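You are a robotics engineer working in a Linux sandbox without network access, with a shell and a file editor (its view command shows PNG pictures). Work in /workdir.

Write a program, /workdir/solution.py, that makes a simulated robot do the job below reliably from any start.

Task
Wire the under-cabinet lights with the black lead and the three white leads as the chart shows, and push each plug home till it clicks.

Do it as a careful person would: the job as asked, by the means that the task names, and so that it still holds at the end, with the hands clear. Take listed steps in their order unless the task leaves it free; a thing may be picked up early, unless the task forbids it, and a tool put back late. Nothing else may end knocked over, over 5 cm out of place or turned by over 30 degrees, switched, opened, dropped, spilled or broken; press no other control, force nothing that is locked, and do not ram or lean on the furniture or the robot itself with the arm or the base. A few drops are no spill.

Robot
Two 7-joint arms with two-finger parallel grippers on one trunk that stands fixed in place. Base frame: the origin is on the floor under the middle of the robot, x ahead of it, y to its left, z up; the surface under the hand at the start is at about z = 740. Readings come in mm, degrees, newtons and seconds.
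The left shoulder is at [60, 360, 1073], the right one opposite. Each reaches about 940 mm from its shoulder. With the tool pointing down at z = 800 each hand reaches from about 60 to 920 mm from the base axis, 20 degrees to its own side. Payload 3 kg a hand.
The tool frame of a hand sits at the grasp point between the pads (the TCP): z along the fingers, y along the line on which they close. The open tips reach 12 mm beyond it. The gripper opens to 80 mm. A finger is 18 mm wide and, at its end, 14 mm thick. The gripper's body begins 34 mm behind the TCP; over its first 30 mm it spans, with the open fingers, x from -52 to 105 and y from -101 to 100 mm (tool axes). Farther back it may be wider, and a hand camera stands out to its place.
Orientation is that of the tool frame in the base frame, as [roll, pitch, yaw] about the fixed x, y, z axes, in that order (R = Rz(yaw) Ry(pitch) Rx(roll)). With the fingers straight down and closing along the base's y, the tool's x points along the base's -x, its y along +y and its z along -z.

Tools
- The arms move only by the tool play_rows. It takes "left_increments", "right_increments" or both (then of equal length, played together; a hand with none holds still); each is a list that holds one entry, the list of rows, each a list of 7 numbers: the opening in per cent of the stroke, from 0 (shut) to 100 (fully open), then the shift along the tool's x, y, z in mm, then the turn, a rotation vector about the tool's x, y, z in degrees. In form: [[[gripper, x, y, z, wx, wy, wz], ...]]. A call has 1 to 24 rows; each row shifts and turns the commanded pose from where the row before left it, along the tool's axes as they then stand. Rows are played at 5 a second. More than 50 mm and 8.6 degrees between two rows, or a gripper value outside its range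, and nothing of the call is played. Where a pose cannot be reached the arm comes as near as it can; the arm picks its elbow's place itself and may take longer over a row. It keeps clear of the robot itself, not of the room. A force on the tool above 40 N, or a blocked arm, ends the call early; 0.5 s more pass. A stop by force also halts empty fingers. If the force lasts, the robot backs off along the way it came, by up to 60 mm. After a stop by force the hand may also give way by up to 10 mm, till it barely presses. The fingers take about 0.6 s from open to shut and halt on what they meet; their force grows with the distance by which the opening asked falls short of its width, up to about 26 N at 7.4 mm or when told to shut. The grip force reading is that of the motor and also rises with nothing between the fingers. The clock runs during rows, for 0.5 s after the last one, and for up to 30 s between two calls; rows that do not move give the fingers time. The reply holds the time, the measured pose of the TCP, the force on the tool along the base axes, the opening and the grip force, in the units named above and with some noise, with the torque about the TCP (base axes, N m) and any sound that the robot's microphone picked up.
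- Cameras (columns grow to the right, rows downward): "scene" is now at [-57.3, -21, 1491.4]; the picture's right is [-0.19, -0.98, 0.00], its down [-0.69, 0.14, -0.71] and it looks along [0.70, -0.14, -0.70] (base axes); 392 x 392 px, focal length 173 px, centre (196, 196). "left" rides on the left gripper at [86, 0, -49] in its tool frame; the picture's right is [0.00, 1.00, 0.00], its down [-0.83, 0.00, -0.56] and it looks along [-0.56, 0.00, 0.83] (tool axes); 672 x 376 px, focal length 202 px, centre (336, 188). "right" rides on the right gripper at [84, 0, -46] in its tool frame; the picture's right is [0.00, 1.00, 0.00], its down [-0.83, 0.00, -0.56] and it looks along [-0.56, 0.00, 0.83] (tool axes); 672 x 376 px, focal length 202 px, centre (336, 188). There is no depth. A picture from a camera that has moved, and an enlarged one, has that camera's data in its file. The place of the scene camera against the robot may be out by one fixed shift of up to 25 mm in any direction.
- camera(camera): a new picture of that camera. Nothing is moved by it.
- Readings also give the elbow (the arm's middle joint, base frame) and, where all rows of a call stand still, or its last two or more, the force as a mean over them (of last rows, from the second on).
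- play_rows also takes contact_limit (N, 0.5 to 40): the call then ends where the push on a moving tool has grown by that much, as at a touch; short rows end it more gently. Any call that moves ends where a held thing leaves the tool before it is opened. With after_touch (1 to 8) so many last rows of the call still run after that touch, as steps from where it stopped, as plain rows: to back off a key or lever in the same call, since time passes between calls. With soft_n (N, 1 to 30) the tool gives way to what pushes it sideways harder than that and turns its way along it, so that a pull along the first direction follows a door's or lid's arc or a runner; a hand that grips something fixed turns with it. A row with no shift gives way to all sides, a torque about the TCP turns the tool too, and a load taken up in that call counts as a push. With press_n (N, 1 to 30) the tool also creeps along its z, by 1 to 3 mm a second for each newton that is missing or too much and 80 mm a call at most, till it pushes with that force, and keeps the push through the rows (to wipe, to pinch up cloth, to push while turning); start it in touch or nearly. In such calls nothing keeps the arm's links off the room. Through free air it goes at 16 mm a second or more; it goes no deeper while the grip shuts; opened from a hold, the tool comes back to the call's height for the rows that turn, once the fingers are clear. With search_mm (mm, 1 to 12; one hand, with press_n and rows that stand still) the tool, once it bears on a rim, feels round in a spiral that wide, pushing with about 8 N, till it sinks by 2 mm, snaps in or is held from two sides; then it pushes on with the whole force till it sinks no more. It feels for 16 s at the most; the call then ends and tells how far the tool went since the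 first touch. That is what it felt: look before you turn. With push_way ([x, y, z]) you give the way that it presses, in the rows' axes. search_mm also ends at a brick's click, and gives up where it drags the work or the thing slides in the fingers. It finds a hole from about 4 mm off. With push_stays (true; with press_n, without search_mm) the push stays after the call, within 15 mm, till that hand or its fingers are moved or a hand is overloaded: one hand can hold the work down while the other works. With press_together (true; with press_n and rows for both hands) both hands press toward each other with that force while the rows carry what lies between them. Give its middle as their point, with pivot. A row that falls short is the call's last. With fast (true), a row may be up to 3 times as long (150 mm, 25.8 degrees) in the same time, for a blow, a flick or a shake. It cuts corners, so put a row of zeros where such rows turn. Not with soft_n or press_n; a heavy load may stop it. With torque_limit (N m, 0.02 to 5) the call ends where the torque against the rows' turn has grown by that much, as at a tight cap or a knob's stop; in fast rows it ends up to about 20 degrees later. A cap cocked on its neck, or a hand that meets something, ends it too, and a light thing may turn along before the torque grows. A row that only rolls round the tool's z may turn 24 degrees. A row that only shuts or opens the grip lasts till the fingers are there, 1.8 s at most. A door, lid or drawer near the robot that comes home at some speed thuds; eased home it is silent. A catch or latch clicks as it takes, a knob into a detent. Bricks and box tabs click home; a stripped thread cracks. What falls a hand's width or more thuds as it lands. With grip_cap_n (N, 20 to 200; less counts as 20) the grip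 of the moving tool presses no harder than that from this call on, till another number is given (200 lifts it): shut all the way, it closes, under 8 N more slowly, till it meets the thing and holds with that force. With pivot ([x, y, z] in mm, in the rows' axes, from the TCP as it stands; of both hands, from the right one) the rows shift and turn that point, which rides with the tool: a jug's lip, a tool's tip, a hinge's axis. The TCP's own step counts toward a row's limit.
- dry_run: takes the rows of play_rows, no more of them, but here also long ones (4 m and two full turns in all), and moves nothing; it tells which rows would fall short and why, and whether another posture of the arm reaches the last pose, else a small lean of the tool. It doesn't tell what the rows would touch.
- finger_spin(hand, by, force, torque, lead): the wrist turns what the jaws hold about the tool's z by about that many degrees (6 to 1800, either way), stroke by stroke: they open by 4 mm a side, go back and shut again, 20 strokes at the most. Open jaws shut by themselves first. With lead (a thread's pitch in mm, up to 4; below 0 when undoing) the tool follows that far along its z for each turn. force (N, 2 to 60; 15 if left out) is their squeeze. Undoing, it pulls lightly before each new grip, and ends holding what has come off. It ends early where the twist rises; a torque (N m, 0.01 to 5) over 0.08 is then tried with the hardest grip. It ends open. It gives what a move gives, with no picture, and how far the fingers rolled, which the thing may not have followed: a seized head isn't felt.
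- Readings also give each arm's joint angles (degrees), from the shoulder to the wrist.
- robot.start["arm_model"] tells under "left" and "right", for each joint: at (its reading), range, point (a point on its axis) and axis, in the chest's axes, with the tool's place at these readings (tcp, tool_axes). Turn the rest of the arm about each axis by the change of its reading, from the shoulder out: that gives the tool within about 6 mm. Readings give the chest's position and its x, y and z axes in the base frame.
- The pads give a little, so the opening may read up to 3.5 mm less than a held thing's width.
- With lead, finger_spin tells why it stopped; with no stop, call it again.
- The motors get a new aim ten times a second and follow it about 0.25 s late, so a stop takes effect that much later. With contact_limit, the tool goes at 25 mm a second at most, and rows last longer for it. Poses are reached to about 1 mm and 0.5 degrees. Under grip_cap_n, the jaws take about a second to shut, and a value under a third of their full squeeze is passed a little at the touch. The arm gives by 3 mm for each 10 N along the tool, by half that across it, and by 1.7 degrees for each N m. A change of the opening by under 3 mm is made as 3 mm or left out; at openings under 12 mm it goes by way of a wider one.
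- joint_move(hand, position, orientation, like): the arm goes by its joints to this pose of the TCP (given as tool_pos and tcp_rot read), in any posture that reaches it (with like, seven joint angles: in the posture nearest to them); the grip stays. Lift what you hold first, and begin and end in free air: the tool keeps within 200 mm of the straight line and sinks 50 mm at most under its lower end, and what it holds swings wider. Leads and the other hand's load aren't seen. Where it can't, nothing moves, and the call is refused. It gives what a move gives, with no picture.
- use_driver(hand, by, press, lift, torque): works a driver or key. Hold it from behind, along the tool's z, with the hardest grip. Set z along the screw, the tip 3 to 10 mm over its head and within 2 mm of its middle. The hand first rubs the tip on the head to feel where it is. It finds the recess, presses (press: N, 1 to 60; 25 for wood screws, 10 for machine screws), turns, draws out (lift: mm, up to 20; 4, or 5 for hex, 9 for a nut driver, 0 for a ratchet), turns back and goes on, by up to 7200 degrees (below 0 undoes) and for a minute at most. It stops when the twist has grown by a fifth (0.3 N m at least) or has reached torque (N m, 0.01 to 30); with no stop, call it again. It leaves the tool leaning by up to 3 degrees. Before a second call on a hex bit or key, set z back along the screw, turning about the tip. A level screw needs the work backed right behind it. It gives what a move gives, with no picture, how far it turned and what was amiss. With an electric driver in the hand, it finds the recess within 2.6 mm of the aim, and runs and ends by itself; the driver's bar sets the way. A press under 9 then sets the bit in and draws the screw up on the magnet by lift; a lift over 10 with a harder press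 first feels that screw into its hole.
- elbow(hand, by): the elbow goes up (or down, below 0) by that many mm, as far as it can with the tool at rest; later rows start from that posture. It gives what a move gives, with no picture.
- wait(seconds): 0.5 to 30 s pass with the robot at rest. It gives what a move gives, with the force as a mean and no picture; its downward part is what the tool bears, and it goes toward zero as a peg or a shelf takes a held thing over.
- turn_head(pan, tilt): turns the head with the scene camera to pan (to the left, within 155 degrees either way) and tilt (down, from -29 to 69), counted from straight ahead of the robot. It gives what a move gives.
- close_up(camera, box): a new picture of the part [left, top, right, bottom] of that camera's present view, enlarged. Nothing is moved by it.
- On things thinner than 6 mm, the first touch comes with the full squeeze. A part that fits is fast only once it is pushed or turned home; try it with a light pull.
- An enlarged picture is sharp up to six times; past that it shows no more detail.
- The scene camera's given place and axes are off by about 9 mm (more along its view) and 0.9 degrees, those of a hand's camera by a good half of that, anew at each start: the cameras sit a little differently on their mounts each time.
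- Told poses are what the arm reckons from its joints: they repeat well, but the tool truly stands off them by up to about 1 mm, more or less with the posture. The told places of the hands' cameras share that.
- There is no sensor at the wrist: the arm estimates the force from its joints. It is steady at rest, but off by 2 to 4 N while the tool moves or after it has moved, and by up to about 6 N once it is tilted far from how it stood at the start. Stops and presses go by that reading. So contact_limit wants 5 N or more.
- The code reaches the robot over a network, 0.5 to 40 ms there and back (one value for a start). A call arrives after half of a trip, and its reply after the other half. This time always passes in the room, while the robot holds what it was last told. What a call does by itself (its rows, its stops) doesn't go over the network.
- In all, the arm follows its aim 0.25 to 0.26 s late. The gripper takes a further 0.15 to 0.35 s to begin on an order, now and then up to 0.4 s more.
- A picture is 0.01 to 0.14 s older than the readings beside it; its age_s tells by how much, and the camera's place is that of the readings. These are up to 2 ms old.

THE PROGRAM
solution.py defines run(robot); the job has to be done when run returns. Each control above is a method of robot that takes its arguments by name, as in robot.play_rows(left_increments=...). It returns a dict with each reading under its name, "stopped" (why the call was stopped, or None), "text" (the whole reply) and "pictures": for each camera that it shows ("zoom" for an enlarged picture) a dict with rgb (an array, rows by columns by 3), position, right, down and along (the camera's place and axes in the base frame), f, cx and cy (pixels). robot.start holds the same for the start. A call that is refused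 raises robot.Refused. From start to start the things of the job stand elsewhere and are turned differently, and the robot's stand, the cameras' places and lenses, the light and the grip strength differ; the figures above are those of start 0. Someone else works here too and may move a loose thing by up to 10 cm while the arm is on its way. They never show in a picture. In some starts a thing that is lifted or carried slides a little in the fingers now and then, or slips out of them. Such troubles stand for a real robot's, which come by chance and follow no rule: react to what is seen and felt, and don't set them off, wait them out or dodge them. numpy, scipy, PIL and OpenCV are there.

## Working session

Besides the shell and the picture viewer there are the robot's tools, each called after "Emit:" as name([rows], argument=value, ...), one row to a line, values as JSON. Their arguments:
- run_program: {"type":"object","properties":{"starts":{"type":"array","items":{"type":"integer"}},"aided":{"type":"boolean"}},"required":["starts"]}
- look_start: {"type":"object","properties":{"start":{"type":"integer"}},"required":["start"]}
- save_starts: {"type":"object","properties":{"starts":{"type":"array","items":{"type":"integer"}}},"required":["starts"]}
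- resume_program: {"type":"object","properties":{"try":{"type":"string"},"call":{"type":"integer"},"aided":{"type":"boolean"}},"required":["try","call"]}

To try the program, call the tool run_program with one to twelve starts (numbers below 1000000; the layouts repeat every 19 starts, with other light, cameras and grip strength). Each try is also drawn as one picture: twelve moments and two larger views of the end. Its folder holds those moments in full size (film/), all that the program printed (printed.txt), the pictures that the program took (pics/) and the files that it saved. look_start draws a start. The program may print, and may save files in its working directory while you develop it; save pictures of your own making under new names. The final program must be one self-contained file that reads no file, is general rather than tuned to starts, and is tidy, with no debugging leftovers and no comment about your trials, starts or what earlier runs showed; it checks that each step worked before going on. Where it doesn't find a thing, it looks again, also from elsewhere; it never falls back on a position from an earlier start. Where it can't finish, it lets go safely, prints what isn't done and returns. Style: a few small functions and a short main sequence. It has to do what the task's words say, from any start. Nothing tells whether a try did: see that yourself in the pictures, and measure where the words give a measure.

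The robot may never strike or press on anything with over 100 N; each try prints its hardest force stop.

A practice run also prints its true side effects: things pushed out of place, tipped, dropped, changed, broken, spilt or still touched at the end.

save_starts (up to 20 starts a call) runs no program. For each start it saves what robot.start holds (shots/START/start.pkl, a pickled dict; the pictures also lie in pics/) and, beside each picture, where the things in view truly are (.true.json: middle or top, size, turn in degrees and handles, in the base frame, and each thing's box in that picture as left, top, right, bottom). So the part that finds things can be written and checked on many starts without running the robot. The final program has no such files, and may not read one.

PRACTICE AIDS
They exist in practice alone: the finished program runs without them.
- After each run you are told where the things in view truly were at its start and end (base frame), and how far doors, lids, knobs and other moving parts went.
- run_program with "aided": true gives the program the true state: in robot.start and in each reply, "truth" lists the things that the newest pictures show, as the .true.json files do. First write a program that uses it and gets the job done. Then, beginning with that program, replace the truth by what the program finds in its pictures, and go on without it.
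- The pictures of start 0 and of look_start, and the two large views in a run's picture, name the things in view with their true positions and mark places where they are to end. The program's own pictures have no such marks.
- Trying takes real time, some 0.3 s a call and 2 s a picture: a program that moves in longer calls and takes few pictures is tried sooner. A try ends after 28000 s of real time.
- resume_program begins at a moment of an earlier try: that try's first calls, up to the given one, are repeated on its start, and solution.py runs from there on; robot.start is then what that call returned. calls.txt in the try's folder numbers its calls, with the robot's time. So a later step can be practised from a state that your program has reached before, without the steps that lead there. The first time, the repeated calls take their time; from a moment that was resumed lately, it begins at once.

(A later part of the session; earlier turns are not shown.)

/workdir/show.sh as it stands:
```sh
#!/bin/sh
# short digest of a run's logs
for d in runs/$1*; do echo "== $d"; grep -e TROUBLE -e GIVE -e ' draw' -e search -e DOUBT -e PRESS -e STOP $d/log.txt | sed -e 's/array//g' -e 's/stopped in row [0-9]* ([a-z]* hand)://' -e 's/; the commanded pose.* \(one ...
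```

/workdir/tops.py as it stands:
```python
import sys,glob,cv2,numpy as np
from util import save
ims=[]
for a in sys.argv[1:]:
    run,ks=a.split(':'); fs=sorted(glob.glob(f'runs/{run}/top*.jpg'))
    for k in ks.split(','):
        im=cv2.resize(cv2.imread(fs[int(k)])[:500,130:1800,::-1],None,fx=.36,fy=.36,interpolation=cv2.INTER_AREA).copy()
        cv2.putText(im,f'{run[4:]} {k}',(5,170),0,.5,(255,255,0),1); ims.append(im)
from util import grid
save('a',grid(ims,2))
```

Emit:
run_program(starts=[38,39,40,43,45,48,49,50,52,53,55,56])

```text
start 38: the program ran to its end; ended at 880 s after 422 calls; force stops 0; side effects: none; picture: runs/013_start38/film.png
truly, at the start (base frame, mm): black lead middle [689.0, 110.0, 743.0]; black plug middle [688.0, 266.0, 746.0], turned 23.0 degrees; black plug middle [691.0, -46.0, 746.0], turned 93.0 degrees; white lead middle [659.0, -82.0, 744.0]; white plug middle [680.0, 151.0, 746.0], turned 140.0 degrees; white plug middle [669.0, -311.0, 746.0], turned -164.0 degrees; white lead middle [676.0, -139.0, 743.0]; white plug middle [623.0, 91.0, 746.0], turned -75.0 degrees; white plug middle [725.0, -369.0, 746.0], turned 79.0 degrees; white lead middle [620.0, 3.0, 743.0]; white plug middle [647.0, 237.0, 746.0], turned -99.0 degrees; white plug middle [592.0, -231.0, 746.0], turned 84.0 degrees; toe kick clip middle [681.0, 467.0, 755.0], turned -80.0 degrees; toe kick clip middle [806.0, 462.0, 755.0], turned -105.0 degrees; leveling foot middle [623.0, 552.0, 759.0], turned -90.0 degrees; leveling foot middle [708.0, 552.0, 759.0], turned -90.0 degrees
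truly, at the end (base frame, mm): black lead middle [689.0, 110.0, 743.0]; black plug middle [688.0, 266.0, 746.0], turned 17.0 degrees; black plug middle [691.0, -46.0, 746.0], turned 103.0 degrees; white lead middle [595.0, -94.0, 749.0]; white plug middle [640.0, 100.0, 746.0], turned -49.0 degrees; white plug middle [731.0, -220.0, 776.0], turned -106.0 degrees; white lead middle [584.0, -169.0, 734.0]; white plug middle [499.0, -37.0, 613.0], turned -29.0 degrees; white plug middle [730.0, -315.0, 775.0], turned -166.0 degrees; white lead middle [609.0, -80.0, 757.0]; white plug middle [731.0, -32.0, 776.0], turned -86.0 degrees; white plug middle [731.0, -125.0, 776.0], turned -125.0 degrees; leveling foot middle [623.0, 552.0, 759.0], turned -90.0 degrees; toe kick clip middle [681.0, 467.0, 755.0], turned -80.0 degrees; leveling foot middle [708.0, 552.0, 759.0], turned -90.0 degrees; toe kick clip middle [806.0, 462.0, 755.0], turned -105.0 degrees
left ['OUT', 'IN', '1', '2']

start 39: the program ran to its end; ended at 1627 s after 819 calls; force stops 4, the hardest at 52 N; side effects: none; picture: runs/013_start39/film.png
truly, at the start (base frame, mm): black lead middle [710.0, 89.0, 743.0]; black plug middle [707.0, 245.0, 746.0], turned 60.0 degrees; black plug middle [707.0, -66.0, 746.0], turned 82.0 degrees; white lead middle [585.0, -55.0, 743.0]; white plug middle [574.0, 181.0, 746.0], turned 64.0 degrees; white plug middle [596.0, -290.0, 746.0], turned 103.0 degrees; white lead middle [646.0, 74.0, 743.0]; white plug middle [660.0, 308.0, 746.0], turned 60.0 degrees; white plug middle [657.0, -161.0, 746.0], turned 82.0 degrees; white lead middle [693.0, -22.0, 743.0]; white plug middle [674.0, 212.0, 746.0], turned 74.0 degrees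; white plug middle [693.0, -257.0, 746.0], turned 137.0 degrees; toe kick clip middle [681.0, 467.0, 755.0], turned -80.0 degrees; leveling foot middle [623.0, 552.0, 759.0], turned -90.0 degrees; toe kick clip middle [806.0, 462.0, 755.0], turned -105.0 degrees; leveling foot middle [708.0, 552.0, 759.0], turned -90.0 degrees
truly, at the end (base frame, mm): black lead middle [710.0, 91.0, 743.0]; black plug middle [707.0, 246.0, 746.0], turned 71.0 degrees; black plug middle [708.0, -65.0, 746.0], turned 92.0 degrees; white lead middle [562.0, -310.0, 673.0]; white plug middle [514.0, -311.0, 463.0], turned -3.0 degrees; white plug middle [731.0, -315.0, 775.0], turned 175.0 degrees; white lead middle [578.0, -88.0, 747.0]; white plug middle [664.0, -23.0, 746.0], turned 174.0 degrees; white plug middle [731.0, -125.0, 776.0], turned 102.0 degrees; white lead middle [638.0, -54.0, 749.0]; white plug middle [673.0, 170.0, 746.0], turned -11.0 degrees; white plug middle [731.0, -220.0, 776.0], turned 97.0 degrees; leveling foot middle [623.0, 552.0, 759.0], turned -90.0 degrees; toe kick clip middle [681.0, 467.0, 755.0], turned -80.0 degrees; leveling foot middle [708.0, 552.0, 759.0], turned -90.0 degrees; toe kick clip middle [806.0, 462.0, 755.0], turned -105.0 degrees
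left ['OUT', 'IN', '1', '2']

start 40: the program ran to its end; ended at 612 s after 343 calls; force stops 0; side effects: none; picture: runs/013_start40/film.png
truly, at the start (base frame, mm): black lead middle [697.0, 120.0, 745.0]; black plug middle [717.0, 274.0, 746.0], turned 123.0 degrees; black plug middle [648.0, -26.0, 746.0], turned -117.0 degrees; white lead middle [665.0, -85.0, 743.0]; white plug middle [657.0, 151.0, 746.0], turned 66.0 degrees; white plug middle [672.0, -320.0, 746.0], turned 100.0 degrees; white lead middle [688.0, 51.0, 743.0]; white plug middle [657.0, 285.0, 746.0], turned 3.0 degrees; white plug middle [718.0, -183.0, 746.0], turned -3.0 degrees; white lead middle [597.0, 85.0, 743.0]; white plug middle [614.0, 320.0, 746.0], turned 58.0 degrees; white plug middle [581.0, -150.0, 746.0], turned 97.0 degrees; toe kick clip middle [681.0, 517.0, 755.0], turned -80.0 degrees
truly, at the end (base frame, mm): black lead middle [647.0, 201.0, 763.0]; black plug middle [731.0, 245.0, 776.0], turned -35.0 degrees; black plug middle [731.0, 162.0, 775.0], turned -177.0 degrees; white lead middle [644.0, -98.0, 757.0]; white plug middle [731.0, 63.0, 776.0], turned 15.0 degrees; white plug middle [731.0, -265.0, 776.0], turned -118.0 degrees; white lead middle [630.0, -24.0, 755.0]; white plug middle [731.0, 108.0, 776.0], turned 77.0 degrees; white plug middle [731.0, -170.0, 776.0], turned 148.0 degrees; white lead middle [609.0, -37.0, 756.0]; white plug middle [731.0, 18.0, 776.0], turned 71.0 degrees; white plug middle [731.0, -75.0, 776.0], turned -128.0 degrees; leveling foot middle [623.0, 602.0, 759.0], turned -90.0 degrees; toe kick clip middle [681.0, 517.0, 755.0], turned -80.0 degrees; leveling foot middle [708.0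, 602.0, 759.0], turned -90.0 degrees; toe kick clip middle [806.0, 512.0, 755.0], turned -105.0 degrees
left []

start 43: the program ran to its end; ended at 877 s after 466 calls; force stops 0; side effects: none; picture: runs/013_start43/film.png
truly, at the start (base frame, mm): black lead middle [698.0, 14.0, 743.0]; black plug middle [706.0, 169.0, 746.0], turned -14.0 degrees; black plug middle [685.0, -142.0, 746.0], turned -98.0 degrees; white lead middle [632.0, -124.0, 743.0]; white plug middle [615.0, 108.0, 746.0], turned 112.0 degrees; white plug middle [614.0, -359.0, 746.0], turned 90.0 degrees; white lead middle [674.0, 23.0, 743.0]; white plug middle [638.0, 256.0, 746.0], turned 96.0 degrees; white plug middle [708.0, -210.0, 746.0], turned 131.0 degrees; white lead middle [581.0, -42.0, 743.0]; white plug middle [574.0, 194.0, 746.0], turned 63.0 degrees; white plug middle [588.0, -277.0, 746.0], turned 102.0 degrees; toe kick clip middle [681.0, 467.0, 755.0], turned -80.0 degrees; toe kick clip middle [806.0, 462.0, 755.0], turned -105.0 degrees; leveling foot middle [623.0, 552.0, 759.0], turned -90.0 degrees; leveling foot middle [708.0, 552.0, 759.0], turned -90.0 degrees
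truly, at the end (base frame, mm): black lead middle [647.0, 151.0, 765.0]; black plug middle [731.0, 195.0, 776.0], turned 55.0 degrees; black plug middle [731.0, 112.0, 776.0], turned 103.0 degrees; white lead middle [642.0, -151.0, 756.0]; white plug middle [731.0, 13.0, 776.0], turned -32.0 degrees; white plug middle [731.0, -315.0, 776.0], turned -120.0 degrees; white lead middle [672.0, -11.0, 759.0]; white plug middle [731.0, -32.0, 776.0], turned -160.0 degrees; white plug middle [731.0, -125.0, 776.0], turned -94.0 degrees; white lead middle [627.0, -83.0, 756.0]; white plug middle [731.0, 58.0, 776.0], turned -55.0 degrees; white plug middle [731.0, -220.0, 776.0], turned 161.0 degrees; leveling foot middle [623.0, 552.0, 759.0], turned -90.0 degrees; toe kick clip middle [681.0, 467.0, 755.0], turned -80.0 degrees; leveling foot middle [708.0, 552.0, 759.0], turned -90.0 degrees; toe kick clip middle [806.0, 462.0, 755.0], turned -105.0 degrees
left []

start 45: the program ran to its end; ended at 1157 s after 610 calls; force stops 3, the hardest at 52 N; side effects: none; picture: runs/013_start45/film.png
truly, at the start (base frame, mm): black lead middle [693.0, 59.0, 743.0]; black plug middle [680.0, 214.0, 746.0], turned -7.0 degrees; black plug middle [706.0, -97.0, 746.0], turned -71.0 degrees; white lead middle [630.0, -125.0, 743.0]; white plug middle [660.0, 108.0, 746.0], turned 93.0 degrees; white plug middle [603.0, -358.0, 746.0], turned -55.0 degrees; white lead middle [655.0, -6.0, 744.0]; white plug middle [628.0, 228.0, 746.0], turned 80.0 degrees; white plug middle [669.0, -241.0, 746.0], turned 101.0 degrees; white lead middle [682.0, 46.0, 743.0]; white plug middle [662.0, 281.0, 746.0], turned 68.0 degrees; white plug middle [702.0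, -189.0, 746.0], turned 103.0 degrees; toe kick clip middle [681.0, 467.0, 755.0], turned -80.0 degrees; leveling foot middle [623.0, 552.0, 759.0], turned -90.0 degrees
truly, at the end (base frame, mm): black lead middle [647.0, 151.0, 762.0]; black plug middle [730.0, 195.0, 775.0], turned 0.0 degrees; black plug middle [731.0, 112.0, 776.0], turned 99.0 degrees; white lead middle [644.0, -149.0, 755.0]; white plug middle [731.0, 13.0, 776.0], turned -107.0 degrees; white plug middle [731.0, -315.0, 776.0], turned 138.0 degrees; white lead middle [629.0, -72.0, 755.0]; white plug middle [731.0, 58.0, 776.0], turned -133.0 degrees; white plug middle [731.0, -220.0, 776.0], turned -107.0 degrees; white lead middle [620.0, -101.0, 767.0]; white plug middle [730.0, -32.0, 777.0], turned -90.0 degrees; white plug middle [729.0, -126.0, 775.0], turned -112.0 degrees; leveling foot middle [623.0, 552.0, 759.0], turned -90.0 degrees; toe kick clip middle [681.0, 467.0, 755.0], turned -80.0 degrees; leveling foot middle [708.0, 552.0, 759.0], turned -90.0 degrees; leveling foot middle [793.0, 552.0, 759.0], turned -90.0 degrees
left []

start 48: the program ran to its end; ended at 1722 s after 849 calls; force stops 0; side effects: none; picture: runs/013_start48/film.png
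truly, at the start (base frame, mm): black lead middle [756.0, 126.0, 743.0]; black plug middle [762.0, 282.0, 746.0], turned -15.0 degrees; black plug middle [750.0, -29.0, 746.0], turned -81.0 degrees; white lead middle [711.0, 20.0, 744.0]; white plug middle [724.0, 254.0, 747.0], turned -100.0 degrees; white plug middle [715.0, -215.0, 746.0], turned 170.0 degrees; white lead middle [675.0, -9.0, 743.0]; white plug middle [671.0, 227.0, 746.0], turned 63.0 degrees; white plug middle [679.0, -245.0, 746.0], turned 102.0 degrees; white lead middle [717.0, 87.0, 743.0]; white plug middle [695.0, 321.0, 746.0], turned -178.0 degrees; white plug middle [736.0, -148.0, 746.0], turned 34.0 degrees; toe kick clip middle [731.0, 517.0, 755.0], turned -80.0 degrees; leveling foot middle [673.0, 602.0, 759.0], turned -90.0 degrees
truly, at the end (base frame, mm): black lead middle [756.0, 126.0, 743.0]; black plug middle [762.0, 282.0, 746.0], turned -15.0 degrees; black plug middle [750.0, -29.0, 746.0], turned -81.0 degrees; white lead middle [634.0, -83.0, 749.0]; white plug middle [717.0, 31.0, 748.0], turned -168.0 degrees; white plug middle [781.0, -170.0, 776.0], turned 137.0 degrees; white lead middle [612.0, -262.0, 673.0]; white plug middle [564.0, -259.0, 463.0], turned -5.0 degrees; white plug middle [781.0, -265.0, 776.0], turned 106.0 degrees; white lead middle [659.0, -32.0, 754.0]; white plug middle [781.0, 18.0, 776.0], turned -93.0 degrees; white plug middle [780.0, -75.0, 776.0], turned 160.0 degrees; leveling foot middle [673.0, 602.0, 759.0], turned -90.0 degrees; toe kick clip middle [731.0, 517.0, 755.0], turned -80.0 degrees; leveling foot middle [758.0, 602.0, 759.0], turned -90.0 degrees
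left ['OUT', 'IN', '1', '2']

start 49: the program ran to its end; ended at 675 s after 368 calls; force stops 0; side effects: none; picture: runs/013_start49/film.png
truly, at the start (base frame, mm): black lead middle [719.0, 8.0, 743.0]; black plug middle [721.0, 164.0, 746.0], turned -54.0 degrees; black plug middle [717.0, -148.0, 746.0], turned -74.0 degrees; white lead middle [694.0, -105.0, 743.0]; white plug middle [690.0, 131.0, 746.0], turned -16.0 degrees; white plug middle [700.0, -340.0, 746.0], turned 141.0 degrees; white lead middle [669.0, 2.0, 743.0]; white plug middle [631.0, 235.0, 746.0], turned 16.0 degrees; white plug middle [706.0, -230.0, 746.0], turned -82.0 degrees; white lead middle [581.0, -26.0, 743.0]; white plug middle [576.0, 210.0, 746.0], turned 63.0 degrees; white plug middle [586.0, -262.0, 746.0], turned 102.0 degrees; toe kick clip middle [681.0, 467.0, 755.0], turned -80.0 degrees; toe kick clip middle [806.0, 462.0, 755.0], turned -105.0 degrees; leveling foot middle [623.0, 552.0, 759.0], turned -90.0 degrees; leveling foot middle [708.0, 552.0, 759.0], turned -90.0 degrees
truly, at the end (base frame, mm): black lead middle [647.0, 151.0, 764.0]; black plug middle [731.0, 195.0, 776.0], turned 22.0 degrees; black plug middle [731.0, 112.0, 776.0], turned 111.0 degrees; white lead middle [642.0, -151.0, 755.0]; white plug middle [731.0, 13.0, 776.0], turned 78.0 degrees; white plug middle [730.0, -315.0, 776.0], turned -69.0 degrees; white lead middle [608.0, -82.0, 755.0]; white plug middle [731.0, -32.0, 776.0], turned 3.0 degrees; white plug middle [730.0, -124.0, 775.0], turned 125.0 degrees; white lead middle [627.0, -83.0, 756.0]; white plug middle [731.0, 58.0, 776.0], turned -172.0 degrees; white plug middle [731.0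, -220.0, 776.0], turned 164.0 degrees; leveling foot middle [623.0, 552.0, 759.0], turned -90.0 degrees; toe kick clip middle [681.0, 467.0, 755.0], turned -80.0 degrees; leveling foot middle [708.0, 552.0, 759.0], turned -90.0 degrees; toe kick clip middle [806.0, 462.0, 755.0], turned -105.0 degrees
left []

start 50: the program ran to its end; ended at 568 s after 324 calls; force stops 0; side effects: none; picture: runs/013_start50/film.png
truly, at the start (base frame, mm): black lead middle [750.0, 129.0, 743.0]; black plug middle [744.0, 285.0, 746.0], turned -11.0 degrees; black plug middle [756.0, -26.0, 746.0], turned -77.0 degrees; white lead middle [687.0, -75.0, 743.0]; white plug middle [711.0, 160.0, 746.0], turned 60.0 degrees; white plug middle [663.0, -309.0, 746.0], turned 94.0 degrees; white lead middle [725.0, 65.0, 743.0]; white plug middle [707.0, 300.0, 746.0], turned 91.0 degrees; white plug middle [743.0, -171.0, 746.0], turned 102.0 degrees; white lead middle [673.0, 141.0, 743.0]; white plug middle [702.0, 375.0, 746.0], turned 55.0 degrees; white plug middle [644.0, -93.0, 746.0], turned 93.0 degrees
truly, at the end (base frame, mm): black lead middle [697.0, 201.0, 763.0]; black plug middle [781.0, 245.0, 775.0], turned -1.0 degrees; black plug middle [781.0, 162.0, 776.0], turned 97.0 degrees; white lead middle [691.0, -101.0, 759.0]; white plug middle [781.0, 63.0, 776.0], turned 90.0 degrees; white plug middle [781.0, -265.0, 776.0], turned -154.0 degrees; white lead middle [677.0, -31.0, 755.0]; white plug middle [781.0, 108.0, 776.0], turned 2.0 degrees; white plug middle [781.0, -170.0, 776.0], turned -108.0 degrees; white lead middle [659.0, -33.0, 756.0]; white plug middle [781.0, 18.0, 776.0], turned 66.0 degrees; white plug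 middle [781.0, -75.0, 776.0], turned 120.0 degrees; leveling foot middle [673.0, 602.0, 759.0], turned -90.0 degrees; toe kick clip middle [731.0, 517.0, 755.0], turned -80.0 degrees; leveling foot middle [758.0, 602.0, 759.0], turned -90.0 degrees
left []

start 52: the program ran to its end; ended at 841 s after 452 calls; force stops 0; side effects: none; picture: runs/013_start52/film.png
truly, at the start (base frame, mm): black lead middle [701.0, 85.0, 743.0]; black plug middle [694.0, 240.0, 746.0], turned -8.0 degrees; black plug middle [708.0, -71.0, 746.0], turned -77.0 degrees; white lead middle [677.0, -68.0, 743.0]; white plug middle [672.0, 168.0, 746.0], turned 82.0 degrees; white plug middle [684.0, -304.0, 746.0], turned 109.0 degrees; white lead middle [621.0, -54.0, 744.0]; white plug middle [659.0, 177.0, 746.0], turned -27.0 degrees; white plug middle [629.0, -286.0, 746.0], turned 166.0 degrees; white lead middle [641.0, 17.0, 744.0]; white plug middle [605.0, 242.0, 746.0], turned 28.0 degrees; white plug middle [734.0, -198.0, 746.0], turned -57.0 degrees; toe kick clip middle [681.0, 467.0, 755.0], turned -80.0 degrees; leveling foot middle [623.0, 552.0, 759.0], turned -90.0 degrees; leveling foot middle [708.0, 552.0, 759.0], turned -90.0 degrees; toe kick clip middle [806.0, 462.0, 755.0], turned -105.0 degrees
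truly, at the end (base frame, mm): black lead middle [647.0, 151.0, 765.0]; black plug middle [731.0, 195.0, 776.0], turned 64.0 degrees; black plug middle [731.0, 112.0, 776.0], turned 100.0 degrees; white lead middle [643.0, -149.0, 754.0]; white plug middle [731.0, 13.0, 776.0], turned 107.0 degrees; white plug middle [731.0, -315.0, 776.0], turned -107.0 degrees; white lead middle [627.0, -82.0, 757.0]; white plug middle [731.0, 58.0, 776.0], turned 71.0 degrees; white plug middle [731.0, -220.0, 776.0], turned 154.0 degrees; white lead middle [654.0, -46.0, 762.0]; white plug middle [731.0, -32.0, 776.0], turned 91.0 degrees; white plug middle [730.0, -125.0, 776.0], turned 67.0 degrees; leveling foot middle [623.0, 552.0, 759.0], turned -90.0 degrees; toe kick clip middle [681.0, 467.0, 755.0], turned -80.0 degrees; leveling foot middle [708.0, 552.0, 759.0], turned -90.0 degrees; toe kick clip middle [806.0, 462.0, 755.0], turned -105.0 degrees
left []

start 53: the program ran to its end; ended at 584 s after 328 calls; force stops 0; side effects: none; picture: runs/013_start53/film.png
truly, at the start (base frame, mm): black lead middle [697.0, 99.0, 743.0]; black plug middle [694.0, 255.0, 746.0], turned -14.0 degrees; black plug middle [713.0, -55.0, 746.0], turned -173.0 degrees; white lead middle [686.0, -120.0, 743.0]; white plug middle [678.0, 115.0, 746.0], turned 36.0 degrees; white plug middle [700.0, -356.0, 746.0], turned 70.0 degrees; white lead middle [624.0, -79.0, 743.0]; white plug middle [620.0, 157.0, 746.0], turned 63.0 degrees; white plug middle [629.0, -315.0, 746.0], turned 102.0 degrees; white lead middle [594.0, 19.0, 743.0]; white plug middle [613.0, 254.0, 746.0], turned 57.0 degrees; white plug middle [575.0, -216.0, 746.0], turned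 96.0 degrees; toe kick clip middle [681.0, 467.0, 755.0], turned -80.0 degrees; leveling foot middle [623.0, 552.0, 759.0], turned -90.0 degrees; toe kick clip middle [806.0, 462.0, 755.0], turned -105.0 degrees; leveling foot middle [708.0, 552.0, 759.0], turned -90.0 degrees
truly, at the end (base frame, mm): black lead middle [647.0, 151.0, 765.0]; black plug middle [731.0, 195.0, 776.0], turned -94.0 degrees; black plug middle [731.0, 112.0, 776.0], turned 96.0 degrees; white lead middle [643.0, -152.0, 755.0]; white plug middle [731.0, 13.0, 776.0], turned 99.0 degrees; white plug middle [731.0, -315.0, 776.0], turned -95.0 degrees; white lead middle [627.0, -83.0, 756.0]; white plug middle [731.0, 58.0, 776.0], turned -124.0 degrees; white plug middle [731.0, -220.0, 776.0], turned -153.0 degrees; white lead middle [609.0, -83.0, 755.0]; white plug middle [730.0, -31.0, 775.0], turned -49.0 degrees; white plug middle [731.0, -125.0, 776.0], turned 137.0 degrees; leveling foot middle [623.0, 552.0, 759.0], turned -90.0 degrees; toe kick clip middle [681.0, 467.0, 755.0], turned -80.0 degrees; leveling foot middle [708.0, 552.0, 759.0], turned -90.0 degrees; leveling foot middle [793.0, 552.0, 759.0], turned -90.0 degrees
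left []

start 55: the program ran to its end; ended at 644 s after 353 calls; force stops 0; side effects: none; picture: runs/013_start55/film.png
truly, at the start (base frame, mm): black lead middle [686.0, 67.0, 745.0]; black plug middle [673.0, 222.0, 746.0], turned -88.0 degrees; black plug middle [701.0, -88.0, 746.0], turned 145.0 degrees; white lead middle [719.0, -54.0, 743.0]; white plug middle [721.0, 181.0, 746.0], turned 60.0 degrees; white plug middle [717.0, -290.0, 746.0], turned 98.0 degrees; white lead middle [680.0, 79.0, 743.0]; white plug middle [721.0, 311.0, 746.0], turned 44.0 degrees; white plug middle [646.0, -154.0, 746.0], turned 107.0 degrees; white lead middle [603.0, 101.0, 743.0]; white plug middle [614.0, 336.0, 746.0], turned 59.0 degrees; white plug middle [591.0, -135.0, 746.0], turned 98.0 degrees; toe kick clip middle [681.0, 467.0, 755.0], turned -80.0 degrees
truly, at the end (base frame, mm): black lead middle [646.0, 155.0, 766.0]; black plug middle [731.0, 195.0, 776.0], turned -90.0 degrees; black plug middle [731.0, 112.0, 776.0], turned -90.0 degrees; white lead middle [646.0, -156.0, 753.0]; white plug middle [731.0, 13.0, 776.0], turned 90.0 degrees; white plug middle [731.0, -315.0, 776.0], turned -93.0 degrees; white lead middle [635.0, -69.0, 755.0]; white plug middle [731.0, 58.0, 776.0], turned 35.0 degrees; white plug middle [731.0, -220.0, 776.0], turned -97.0 degrees; white lead middle [609.0, -86.0, 756.0]; white plug middle [731.0, -32.0, 776.0], turned -76.0 degrees; white plug middle [731.0, -125.0, 776.0], turned -166.0 degrees; leveling foot middle [623.0, 552.0, 759.0], turned -90.0 degrees; toe kick clip middle [681.0, 467.0, 755.0], turned -80.0 degrees; leveling foot middle [708.0, 552.0, 759.0], turned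 -90.0 degrees; toe kick clip middle [806.0, 462.0, 755.0], turned -105.0 degrees
left []

start 56: the program ran to its end; ended at 567 s after 326 calls; force stops 1, the hardest at 50 N; side effects: none; picture: runs/013_start56/film.png
truly, at the start (base frame, mm): black lead middle [712.0, 111.0, 743.0]; black plug middle [707.0, 267.0, 746.0], turned -11.0 degrees; black plug middle [717.0, -45.0, 746.0], turned -77.0 degrees; white lead middle [668.0, -16.0, 743.0]; white plug middle [673.0, 219.0, 746.0], turned 61.0 degrees; white plug middle [663.0, -252.0, 746.0], turned 99.0 degrees; white lead middle [631.0, -43.0, 743.0]; white plug middle [639.0, 193.0, 746.0], turned 60.0 degrees; white plug middle [623.0, -279.0, 746.0], turned 99.0 degrees; white lead middle [618.0, 111.0, 743.0]; white plug middle [625.0, 346.0, 746.0], turned 60.0 degrees; white plug middle [611.0, -125.0, 746.0], turned 99.0 degrees; toe kick clip middle [681.0, 467.0, 755.0], turned -80.0 degrees; leveling foot middle [623.0, 552.0, 759.0], turned -90.0 degrees; leveling foot middle [708.0, 552.0, 759.0], turned -90.0 degrees
truly, at the end (base frame, mm): black lead middle [647.0, 151.0, 765.0]; black plug middle [731.0, 195.0, 776.0], turned -138.0 degrees; black plug middle [731.0, 112.0, 776.0], turned -3.0 degrees; white lead middle [628.0, -81.0, 755.0]; white plug middle [731.0, 58.0, 776.0], turned 81.0 degrees; white plug middle [731.0, -220.0, 776.0], turned 99.0 degrees; white lead middle [642.0, -150.0, 758.0]; white plug middle [731.0, 13.0, 776.0], turned 83.0 degrees; white plug middle [731.0, -315.0, 776.0], turned -155.0 degrees; white lead middle [609.0, -82.0, 754.0]; white plug middle [730.0, -32.0, 774.0], turned 12.0 degrees; white plug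 middle [731.0, -125.0, 776.0], turned 148.0 degrees; leveling foot middle [623.0, 552.0, 759.0], turned -90.0 degrees; toe kick clip middle [681.0, 467.0, 755.0], turned -80.0 degrees; leveling foot middle [708.0, 552.0, 759.0], turned -90.0 degrees; leveling foot middle [793.0, 552.0, 759.0], turned -90.0 degrees
left []
```

```bash
cd /workdir; for s in 38 39 48 45 43 52 56 49 55 40 50 53; do ./show.sh 013_start$s | head -14 | cut -c1-140; done
```

```text
== runs/013_start38
 draw ROLL C [ -20. -337.] 0
 draw 2 None
TROUBLE the white plug is no longer where it was seen
 draw 2 None
TROUBLE the white plug is no longer where it was seen
 draw 2 None
TROUBLE the white plug is no longer where it was seen
 draw 2 None
TROUBLE the white plug is no longer where it was seen
 draw 2 None
TROUBLE the white plug is no longer where it was seen
 draw 2 None
TROUBLE the white plug is no longer where it was seen
== runs/013_start39
DOUBT 66.44490539776186
DOUBT 69.42455381118944
DOUBT 63.36400877309718
 draw 2 None
TROUBLE the white plug is no longer where it was seen
DOUBT 66.99735264226379
DOUBT 68.9121540178279
DOUBT 63.869422106241444
 draw ROLL 2 [-24. 2.] 0
 STOP left {} the force on the tool passed its limit at 52 N (the readings are from after the stop); the commanded pose is now the mea [725.
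TROUBLE the force on the tool passed its limit at 52 N (the readings are from after the stop)
DOUBT 70.43557260618455
DOUBT 42.06733158810688
== runs/013_start48
 STOP right {'contact_limit': 8} the force on the tool changed by as much as was asked; the commanded pose now lies on the row's line, as fa
DOUBT 67.07839270949731
DOUBT 72.62397719630462
DOUBT 64.84220890394039
 draw 2 None
TROUBLE the fingers did not get a clean hold
DOUBT 54.55805467640154
DOUBT 70.02948669771223
DOUBT 63.587645322945576
 draw 2 None
TROUBLE the fingers did not get a clean hold
DOUBT 66.75127598778693
DOUBT 69.53377601677883
== runs/013_start45
 draw ROLL A [ -43. -157.] 0
 STOP right {'contact_limit': 15} the force on the tool passed its limit at 40 N (the readings are from after the stop); the commanded pose 
TROUBLE the lead was caught or slipped on the way
 STOP right {} the force on the tool passed its limit at 52 N (the readings are from after the stop); the commanded pose is now the me [ 685
TROUBLE the force on the tool passed its limit at 52 N (the readings are from after the stop)
DOUBT 12.707893447417668
DOUBT 12.721145248677821
DOUBT 13.140240421115166
 draw B ('draw_by_plug', 'left', 55, ([-78., 306.]), ([-140., 441.]), ([-82., 183.]), -92, 14)
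 STOP left {'contact_limit': 9} the force on the tool changed by as much as was asked; the commanded pose now lies on the row's line, as far
 drawn the force on the tool changed by as much as was asked 11.1
DOUBT 2.67657009952093
DOUBT 3.9997784963486396
== runs/013_start43
 draw ROLL A [ -37. -179.] 0
DOUBT 24.0175956938847
DOUBT 46.65595953827737
DOUBT 11.209729461947745
DOUBT 28.67806193112689
DOUBT 28.04656164637943
DOUBT 11.665006423466366
DOUBT 26.941844082089773
DOUBT 28.235264615753678
DOUBT 11.953998397753551
 draw ROLL OUT [-29. 171.] 0
DOUBT 27.884608733256172
DOUBT 28.13755729001599
== runs/013_start52
 draw ROLL A [ -11. -167.] 0
 draw ROLL A [ -40. -168.] 0
 STOP right {'press_n': 12, 'push_way': [-0.9999887308199377, -0.004747379828681113, 2.4857449816758012e-05], 'search_mm': 5} it sank and be
 search it sank and bears again, or is held from two sides None
 STOP right {'press_n': 12, 'push_way': [-0.9999931178842637, -0.0012568039039776195, 0.003490648658382858], 'search_mm': 5} it sank and bea
 search it sank and bears again, or is held from two sides None
TROUBLE the plug did not click into socket A
 STOP right {'press_n': 12, 'push_way': [-0.9999998806716562, 0.0004885242536534373, 8.526365359700297e-07], 'search_mm': 5} it sank and bea
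 search it sank and bears again, or is held from two sides None
 STOP right {'press_n': 12, 'push_way': [-0.9999645438360762, -0.008241061581374044, 0.0017308884191959701], 'search_mm': 5} it sank and bea
 search it sank and bears again, or is held from two sides None
DOUBT 44.292990986459344
DOUBT 45.858345320428086
== runs/013_start56
 draw ROLL IN [-27. -12.] 0
 STOP right {} the force on the tool passed its limit at 50 N (the readings are from after the stop); the commanded pose is now the me [721.
TROUBLE the force on the tool passed its limit at 50 N (the readings are from after the stop)
 draw ROLL IN [-26. -12.] 1
 draw IN ('draw_by_plug', 'left', 65, ([-37., 298.]), ([-140., 463.]), ([-36., 176.]), -83, 12)
 drawn None 11.3
== runs/013_start49
 draw ROLL A [ -38. -200.] 0
 draw ROLL IN [ -27. -115.] 0
 draw ROLL IN [ -27. -115.] 1
 draw IN None
 draw ROLL OUT [-23. 196.] 0
 draw IN ('draw_by_plug', 'left', 65, ([-45., 196.]), ([-130., 436.]), ([-51., 137.]), -79, 18)
 drawn None 11.3
== runs/013_start55
 draw ROLL C [ -28. -258.] 0
 draw ROLL 2 [-23. 212.] 0
 draw ROLL 2 [-24. 101.] 0
 draw 1 None
 draw IN ('draw_by_cord', 'left', 39, ([-114., 115.]), ([-110., 310.]), ([-128., 129.]), -92, 33)
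 drawn None 3.4
== runs/013_start40
 draw ROLL B [ -27. -200.] 0
 STOP right {'contact_limit': 8} the force on the tool changed by as much as was asked; the commanded pose now lies on the row's line, as fa
 STOP right {'press_n': 12, 'push_way': [-0.9999796316964054, -0.0036315283932463194, -0.005248637332757352], 'search_mm': 5} it sank and be
 search it sank and bears again, or is held from two sides snap
 draw ROLL OUT [-31. 245.] 0
 draw IN ('draw_by_plug', 'left', 65, ([-59., 249.]), ([-110., 444.]), ([-66., 137.]), -93, 24)
 drawn None 10.9
== runs/013_start50
 draw ROLL IN [-39. -44.] 0
 draw IN ('draw_by_plug', 'left', 65, ([-50., 265.]), ([-60., 430.]), ([-57., 118.]), -96, 9)
 drawn None 10.9
== runs/013_start53
 draw ROLL IN [-32. -22.] 0
 draw IN ('draw_by_plug', 'left', 64, ([-52., 289.]), ([-100., 439.]), ([-56., 133.]), -93, 23)
 drawn None 11.3
```

```bash
cd /workdir && rm -f v/a.png; python3 tops.py 013_start38:0,1,2,3,4,5 013_start39:0,1,2,3,4,5 013_start48:0,1,2,3,4,5
```

```text
(no output)
```

View /workdir/v/a.png

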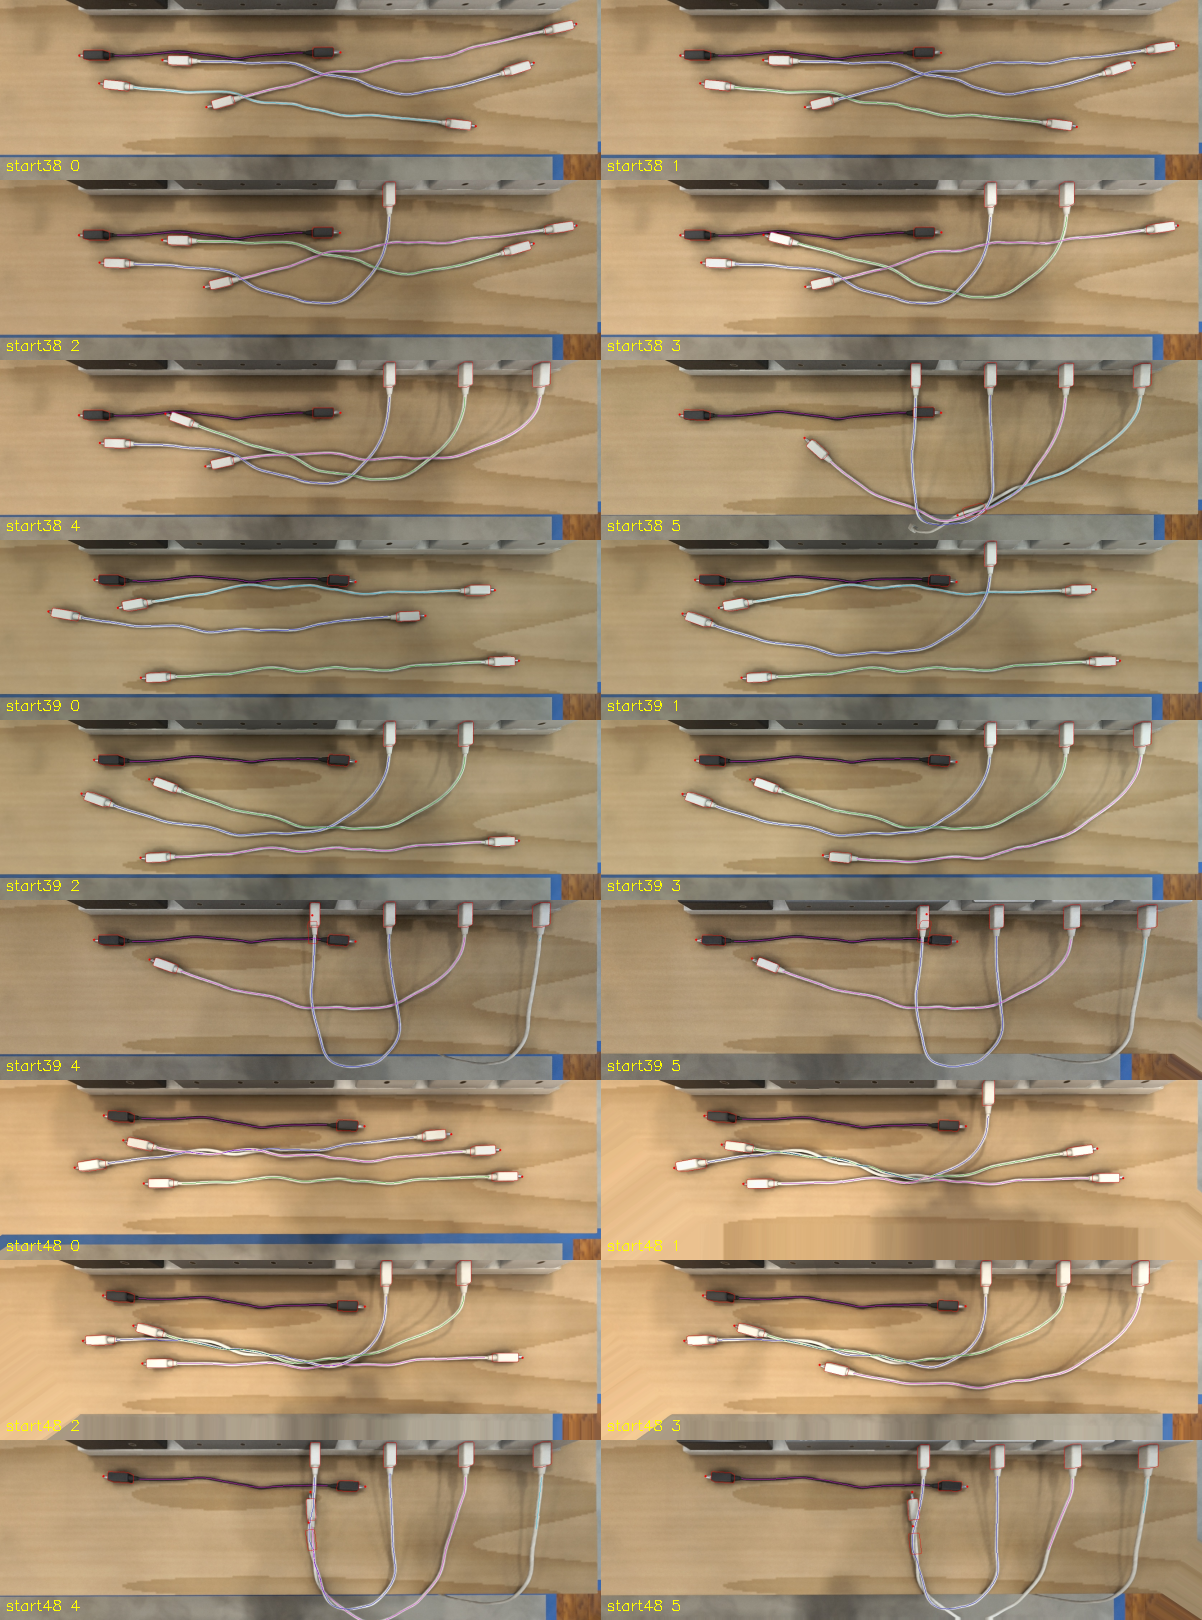

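```bash
cd /workdir
f() { sed -e 's/array//g' -e 's/(the readings are from after the stop); the commanded pose.* \(\[\)/[/' -e 's/  */ /g' | cut -c1-130; }
echo 45; grep -v -e '^ survey' -e join -e ' step' runs/013_start45/log.txt | f | head -48
echo 52; grep -v -e '^ survey' -e join runs/013_start52/log.txt | f | sed -n '4,50p'
```

```text
45
calib left 19 19 [-1.43 1.57 -0.41 -0.15 0.41 -0.08] [ 7.4455e+02 -3.2080e+01 7.7379e+02 -6.0000e-02] 0.1 0.35
calib right 16 16 [-3.7 -1.01 1.05 -1.06 0.25 0.05] [ 7.4441e+02 -3.3090e+01 7.7536e+02 -3.0000e-02] 0.16 0.25
chart [[0.4, 0.92, 0.56], [0.43, 0.47, 0.97], [0.94, 0.44, 0.4]]
 draw ROLL A [ -43. -157.] 0
 pressed None [ -40.7 -157.4 -11.5] [-2.6 -0.9 6.1]
 rolled None [ -68.5 -156.9 -11.4] [ 3.7 -1.2 4.4]
 option A right [ -69. -157.] -88 1 free
 near 0.74 [-0.5 0.5 0. ] -1 
 down None [-0.2 0.6 0.2] [ 0.6 -0.1 0.7]
 grip 11.3 38.9
 STOP right {'contact_limit': 15} stopped in row 13 (right hand): the force on the tool passed its limit at 40 N [ 659. -140. 811.
TROUBLE the lead was caught or slipped on the way
Trying again: the lead was caught or slipped on the way
 option A right [ -85. -122.] -44 1 free
 near 0.72 [0.5 0. 0. ] 1 
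 down None [-0.3 -0.5 0.1] [ 1.6 0.3 -0.4]
 grip 11.3 39.0
 STOP right {} stopped in row 6 (right hand): the force on the tool passed its limit at 52 N [ 685. -126. 778.]
TROUBLE stopped in row 6 (right hand): the force on the tool passed its limit at 52 N (the readings are from after the stop); the 
Trying again: stopped in row 6 (right hand): the force on the tool passed its limit at 52 N (the readings are from after the stop)
 option A right [-86. -94.] -16 3 free
 near 0.71 [0.5 0. 0. ] 1 
 down None [-0. -0.1 0.8] [1.7 0.1 0.4]
 grip 11.1 38.7
 push A 0 188
 eased [11.3 1.1 0.9] [0.2 2.4 0.8]
DOUBT 12.707893447417668
DOUBT 12.721145248677821
DOUBT 13.140240421115166
 option B right [-100. 90.] 80 -6 False
 draw B ('draw_by_plug', 'left', 55, ([-78., 306.]), ([-140., 441.]), ([-82., 183.]), -92, 14)
 near 0.88 [ 0.5 -0.5 0. ] 0 
 down None [-0.3 -1.1 0.4] [ 1.4 1.4 -1.7]
 grip 11.1 39.4
 STOP left {'contact_limit': 9} stopped in row 14 (left hand): the force on the tool changed by as much as was asked; the commande
 drawn stopped in row 14 (left hand): the force on the tool changed by as much as was asked; the commanded pose now lies on the ro
DOUBT 2.67657009952093
DOUBT 3.9997784963486396
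DOUBT 0.41054532908204067
 option B right [-59. -61.] 118 -12 False
 draw B ('draw_by_plug', 'left', 103, ([-99., 338.]), ([-140., 458.]), ([-76., 1.]), -80, 10)
 near 0.88 [ 1. -1.9 0. ] 1 
 down None [ 0.2 0.7 -0.2] [ 0.9 -0.2 1.4]
 grip 11.1 38.9
 STOP left {'contact_limit': 9} stopped in row 7 (left hand): the force on the tool changed by as much as was asked; the commanded
 drawn stopped in row 7 (left hand): the force on the tool changed by as much as was asked; the commanded pose now lies on the row
DOUBT 2.604610795212153
 draw ROLL B [-41. -99.] 0
52
 draw ROLL A [ -11. -167.] 0
 pressed None [ -14.3 -168. -11.9] [-2.7 -0.3 6.2]
 rolled None [ -43.8 -168. -12.2] [2.8 0.5 4.6]
 draw ROLL A [ -40. -168.] 0
 pressed None [ -36.7 -167.5 -11.8] [-3.4 -1.3 5.9]
 rolled None [ -66.4 -167.6 -11.9] [ 2.3 -0.4 5.2]
 option A right [ -69. -167.] 106 1 free
 near 0.71 [-0.5 2.4 0. ] 0 
 down None [-0.2 -0.1 0.2] [-0.2 1.4 1.9]
 grip 11.2 31.4
 push A 0 135
 step [3. 0.7 1.9] [2.3 1.6 1.6] [-2.2 0.5 0. ] None None
 step [5.5 0.7 1.9] [2.9 1.9 1.3] [-8.6 0. 1.9] None None
 step [8. 0.7 2.2] [3. 2. 1.4] [-14.7 -1.1 3.7] None None
 step [10.5 0.6 2.6] [3. 2.1 1.4] [-20.8 -1.9 3.4] None None
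 step [13. 0.4 3. ] [3.9 2.1 1.2] [-25.7 -1. 3.2] None None
 step [15.5 0.3 3.4] [6. 2.3 0.6] [-26.9 -0.3 3.3] None None
 step [18. 0.2 3.8] [7.7 2.2 0.5] [-27.4 -0.5 2.2] None None
 step [20.5 0.2 4.1] [9.8 2.3 0.1] [-27.5 -0.6 0.4] None None
 step [23. 0.1 4.1] [13.3 2.4 -0.3] [-24.2 -0.5 -0.4] None None
 step [25.5 0. 4.1] [16.1 2.2 -0.6] [-24.1 -1.1 -1. ] None None
 eased [15.9 3.6 -0.7] [ 1.9 0.2 -1.4]
 push A 1 156
 STOP right {'press_n': 12, 'push_way': [-0.9999887308199377, -0.004747379828681113, 2.4857449816758012e-05], 'search_mm': 5} stop
 search stopped in row 5 (right hand): it sank and bears again, or is held from two sides; the commanded pose is now the measured 
 step [18.9 -0.3 4.5] [16.5 -0.2 4.4] [-9.6 -1.6 3.2] None None
 eased [16.4 -0.2 4.4] [-2.9 -0.1 0.9]
 push A 2 174
 STOP right {'press_n': 12, 'push_way': [-0.9999931178842637, -0.0012568039039776195, 0.003490648658382858], 'search_mm': 5} stopp
 search stopped in row 5 (right hand): it sank and bears again, or is held from two sides; the commanded pose is now the measured 
 step [18.8 -1.9 5.7] [16.5 -1.7 5.7] [-6.1 -1.2 1.8] None None
 eased [16.4 -1.8 5.7] [ 0. -0.2 -0.4]
TROUBLE the plug did not click into socket A
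Trying again: the plug did not click into socket A
 option A right [-106. -102.] 156 8 free
 near 0.72 [-1.9 1.9 0. ] 5 
 down None [ 0. -0.4 0.2] [-0.2 0.3 1.2]
 grip 11.2 30.8
 push A 0 238
 step [ 3. 1.1 -0.5] [ 2.7 0.3 -0.4] [0.1 0.3 0. ] None None
 step [ 5.5 1.1 -0.5] [3.9 0.2 0.4] [-5.4 -0.7 2.4] None None
 step [ 8. 1. -0.2] [ 5.6 -0.1 1.3] [-10.1 -3.1 4.2] None None
 step [10.5 0.7 0.3] [ 5.9 -0. 1.2] [-14.4 -3.7 5.5] None None
 step [13. 0.2 0.9] [ 6.5 -0.2 1.5] [-19.9 -3.6 5.8] None None
 step [15.5 -0.2 1.5] [7.4 0.1 1.1] [-25. -3.9 6.2] None None
 step [18. -0.7 2.1] [ 7.8 -0. 0.8] [-29.5 -2.9 5.9] None None
 step [20.5 -1. 2.7] [10. -0.4 0.3] [-28.9 -3.4 4.3] None None
```

```bash
cd /workdir && rm -f v/a.png; python3 tops.py 013_start45:0,1,2,3,4,7,10,13 013_start52:0,1,2,3 013_start43:1,2,3,4,5,6
```

```text
(no output)
```

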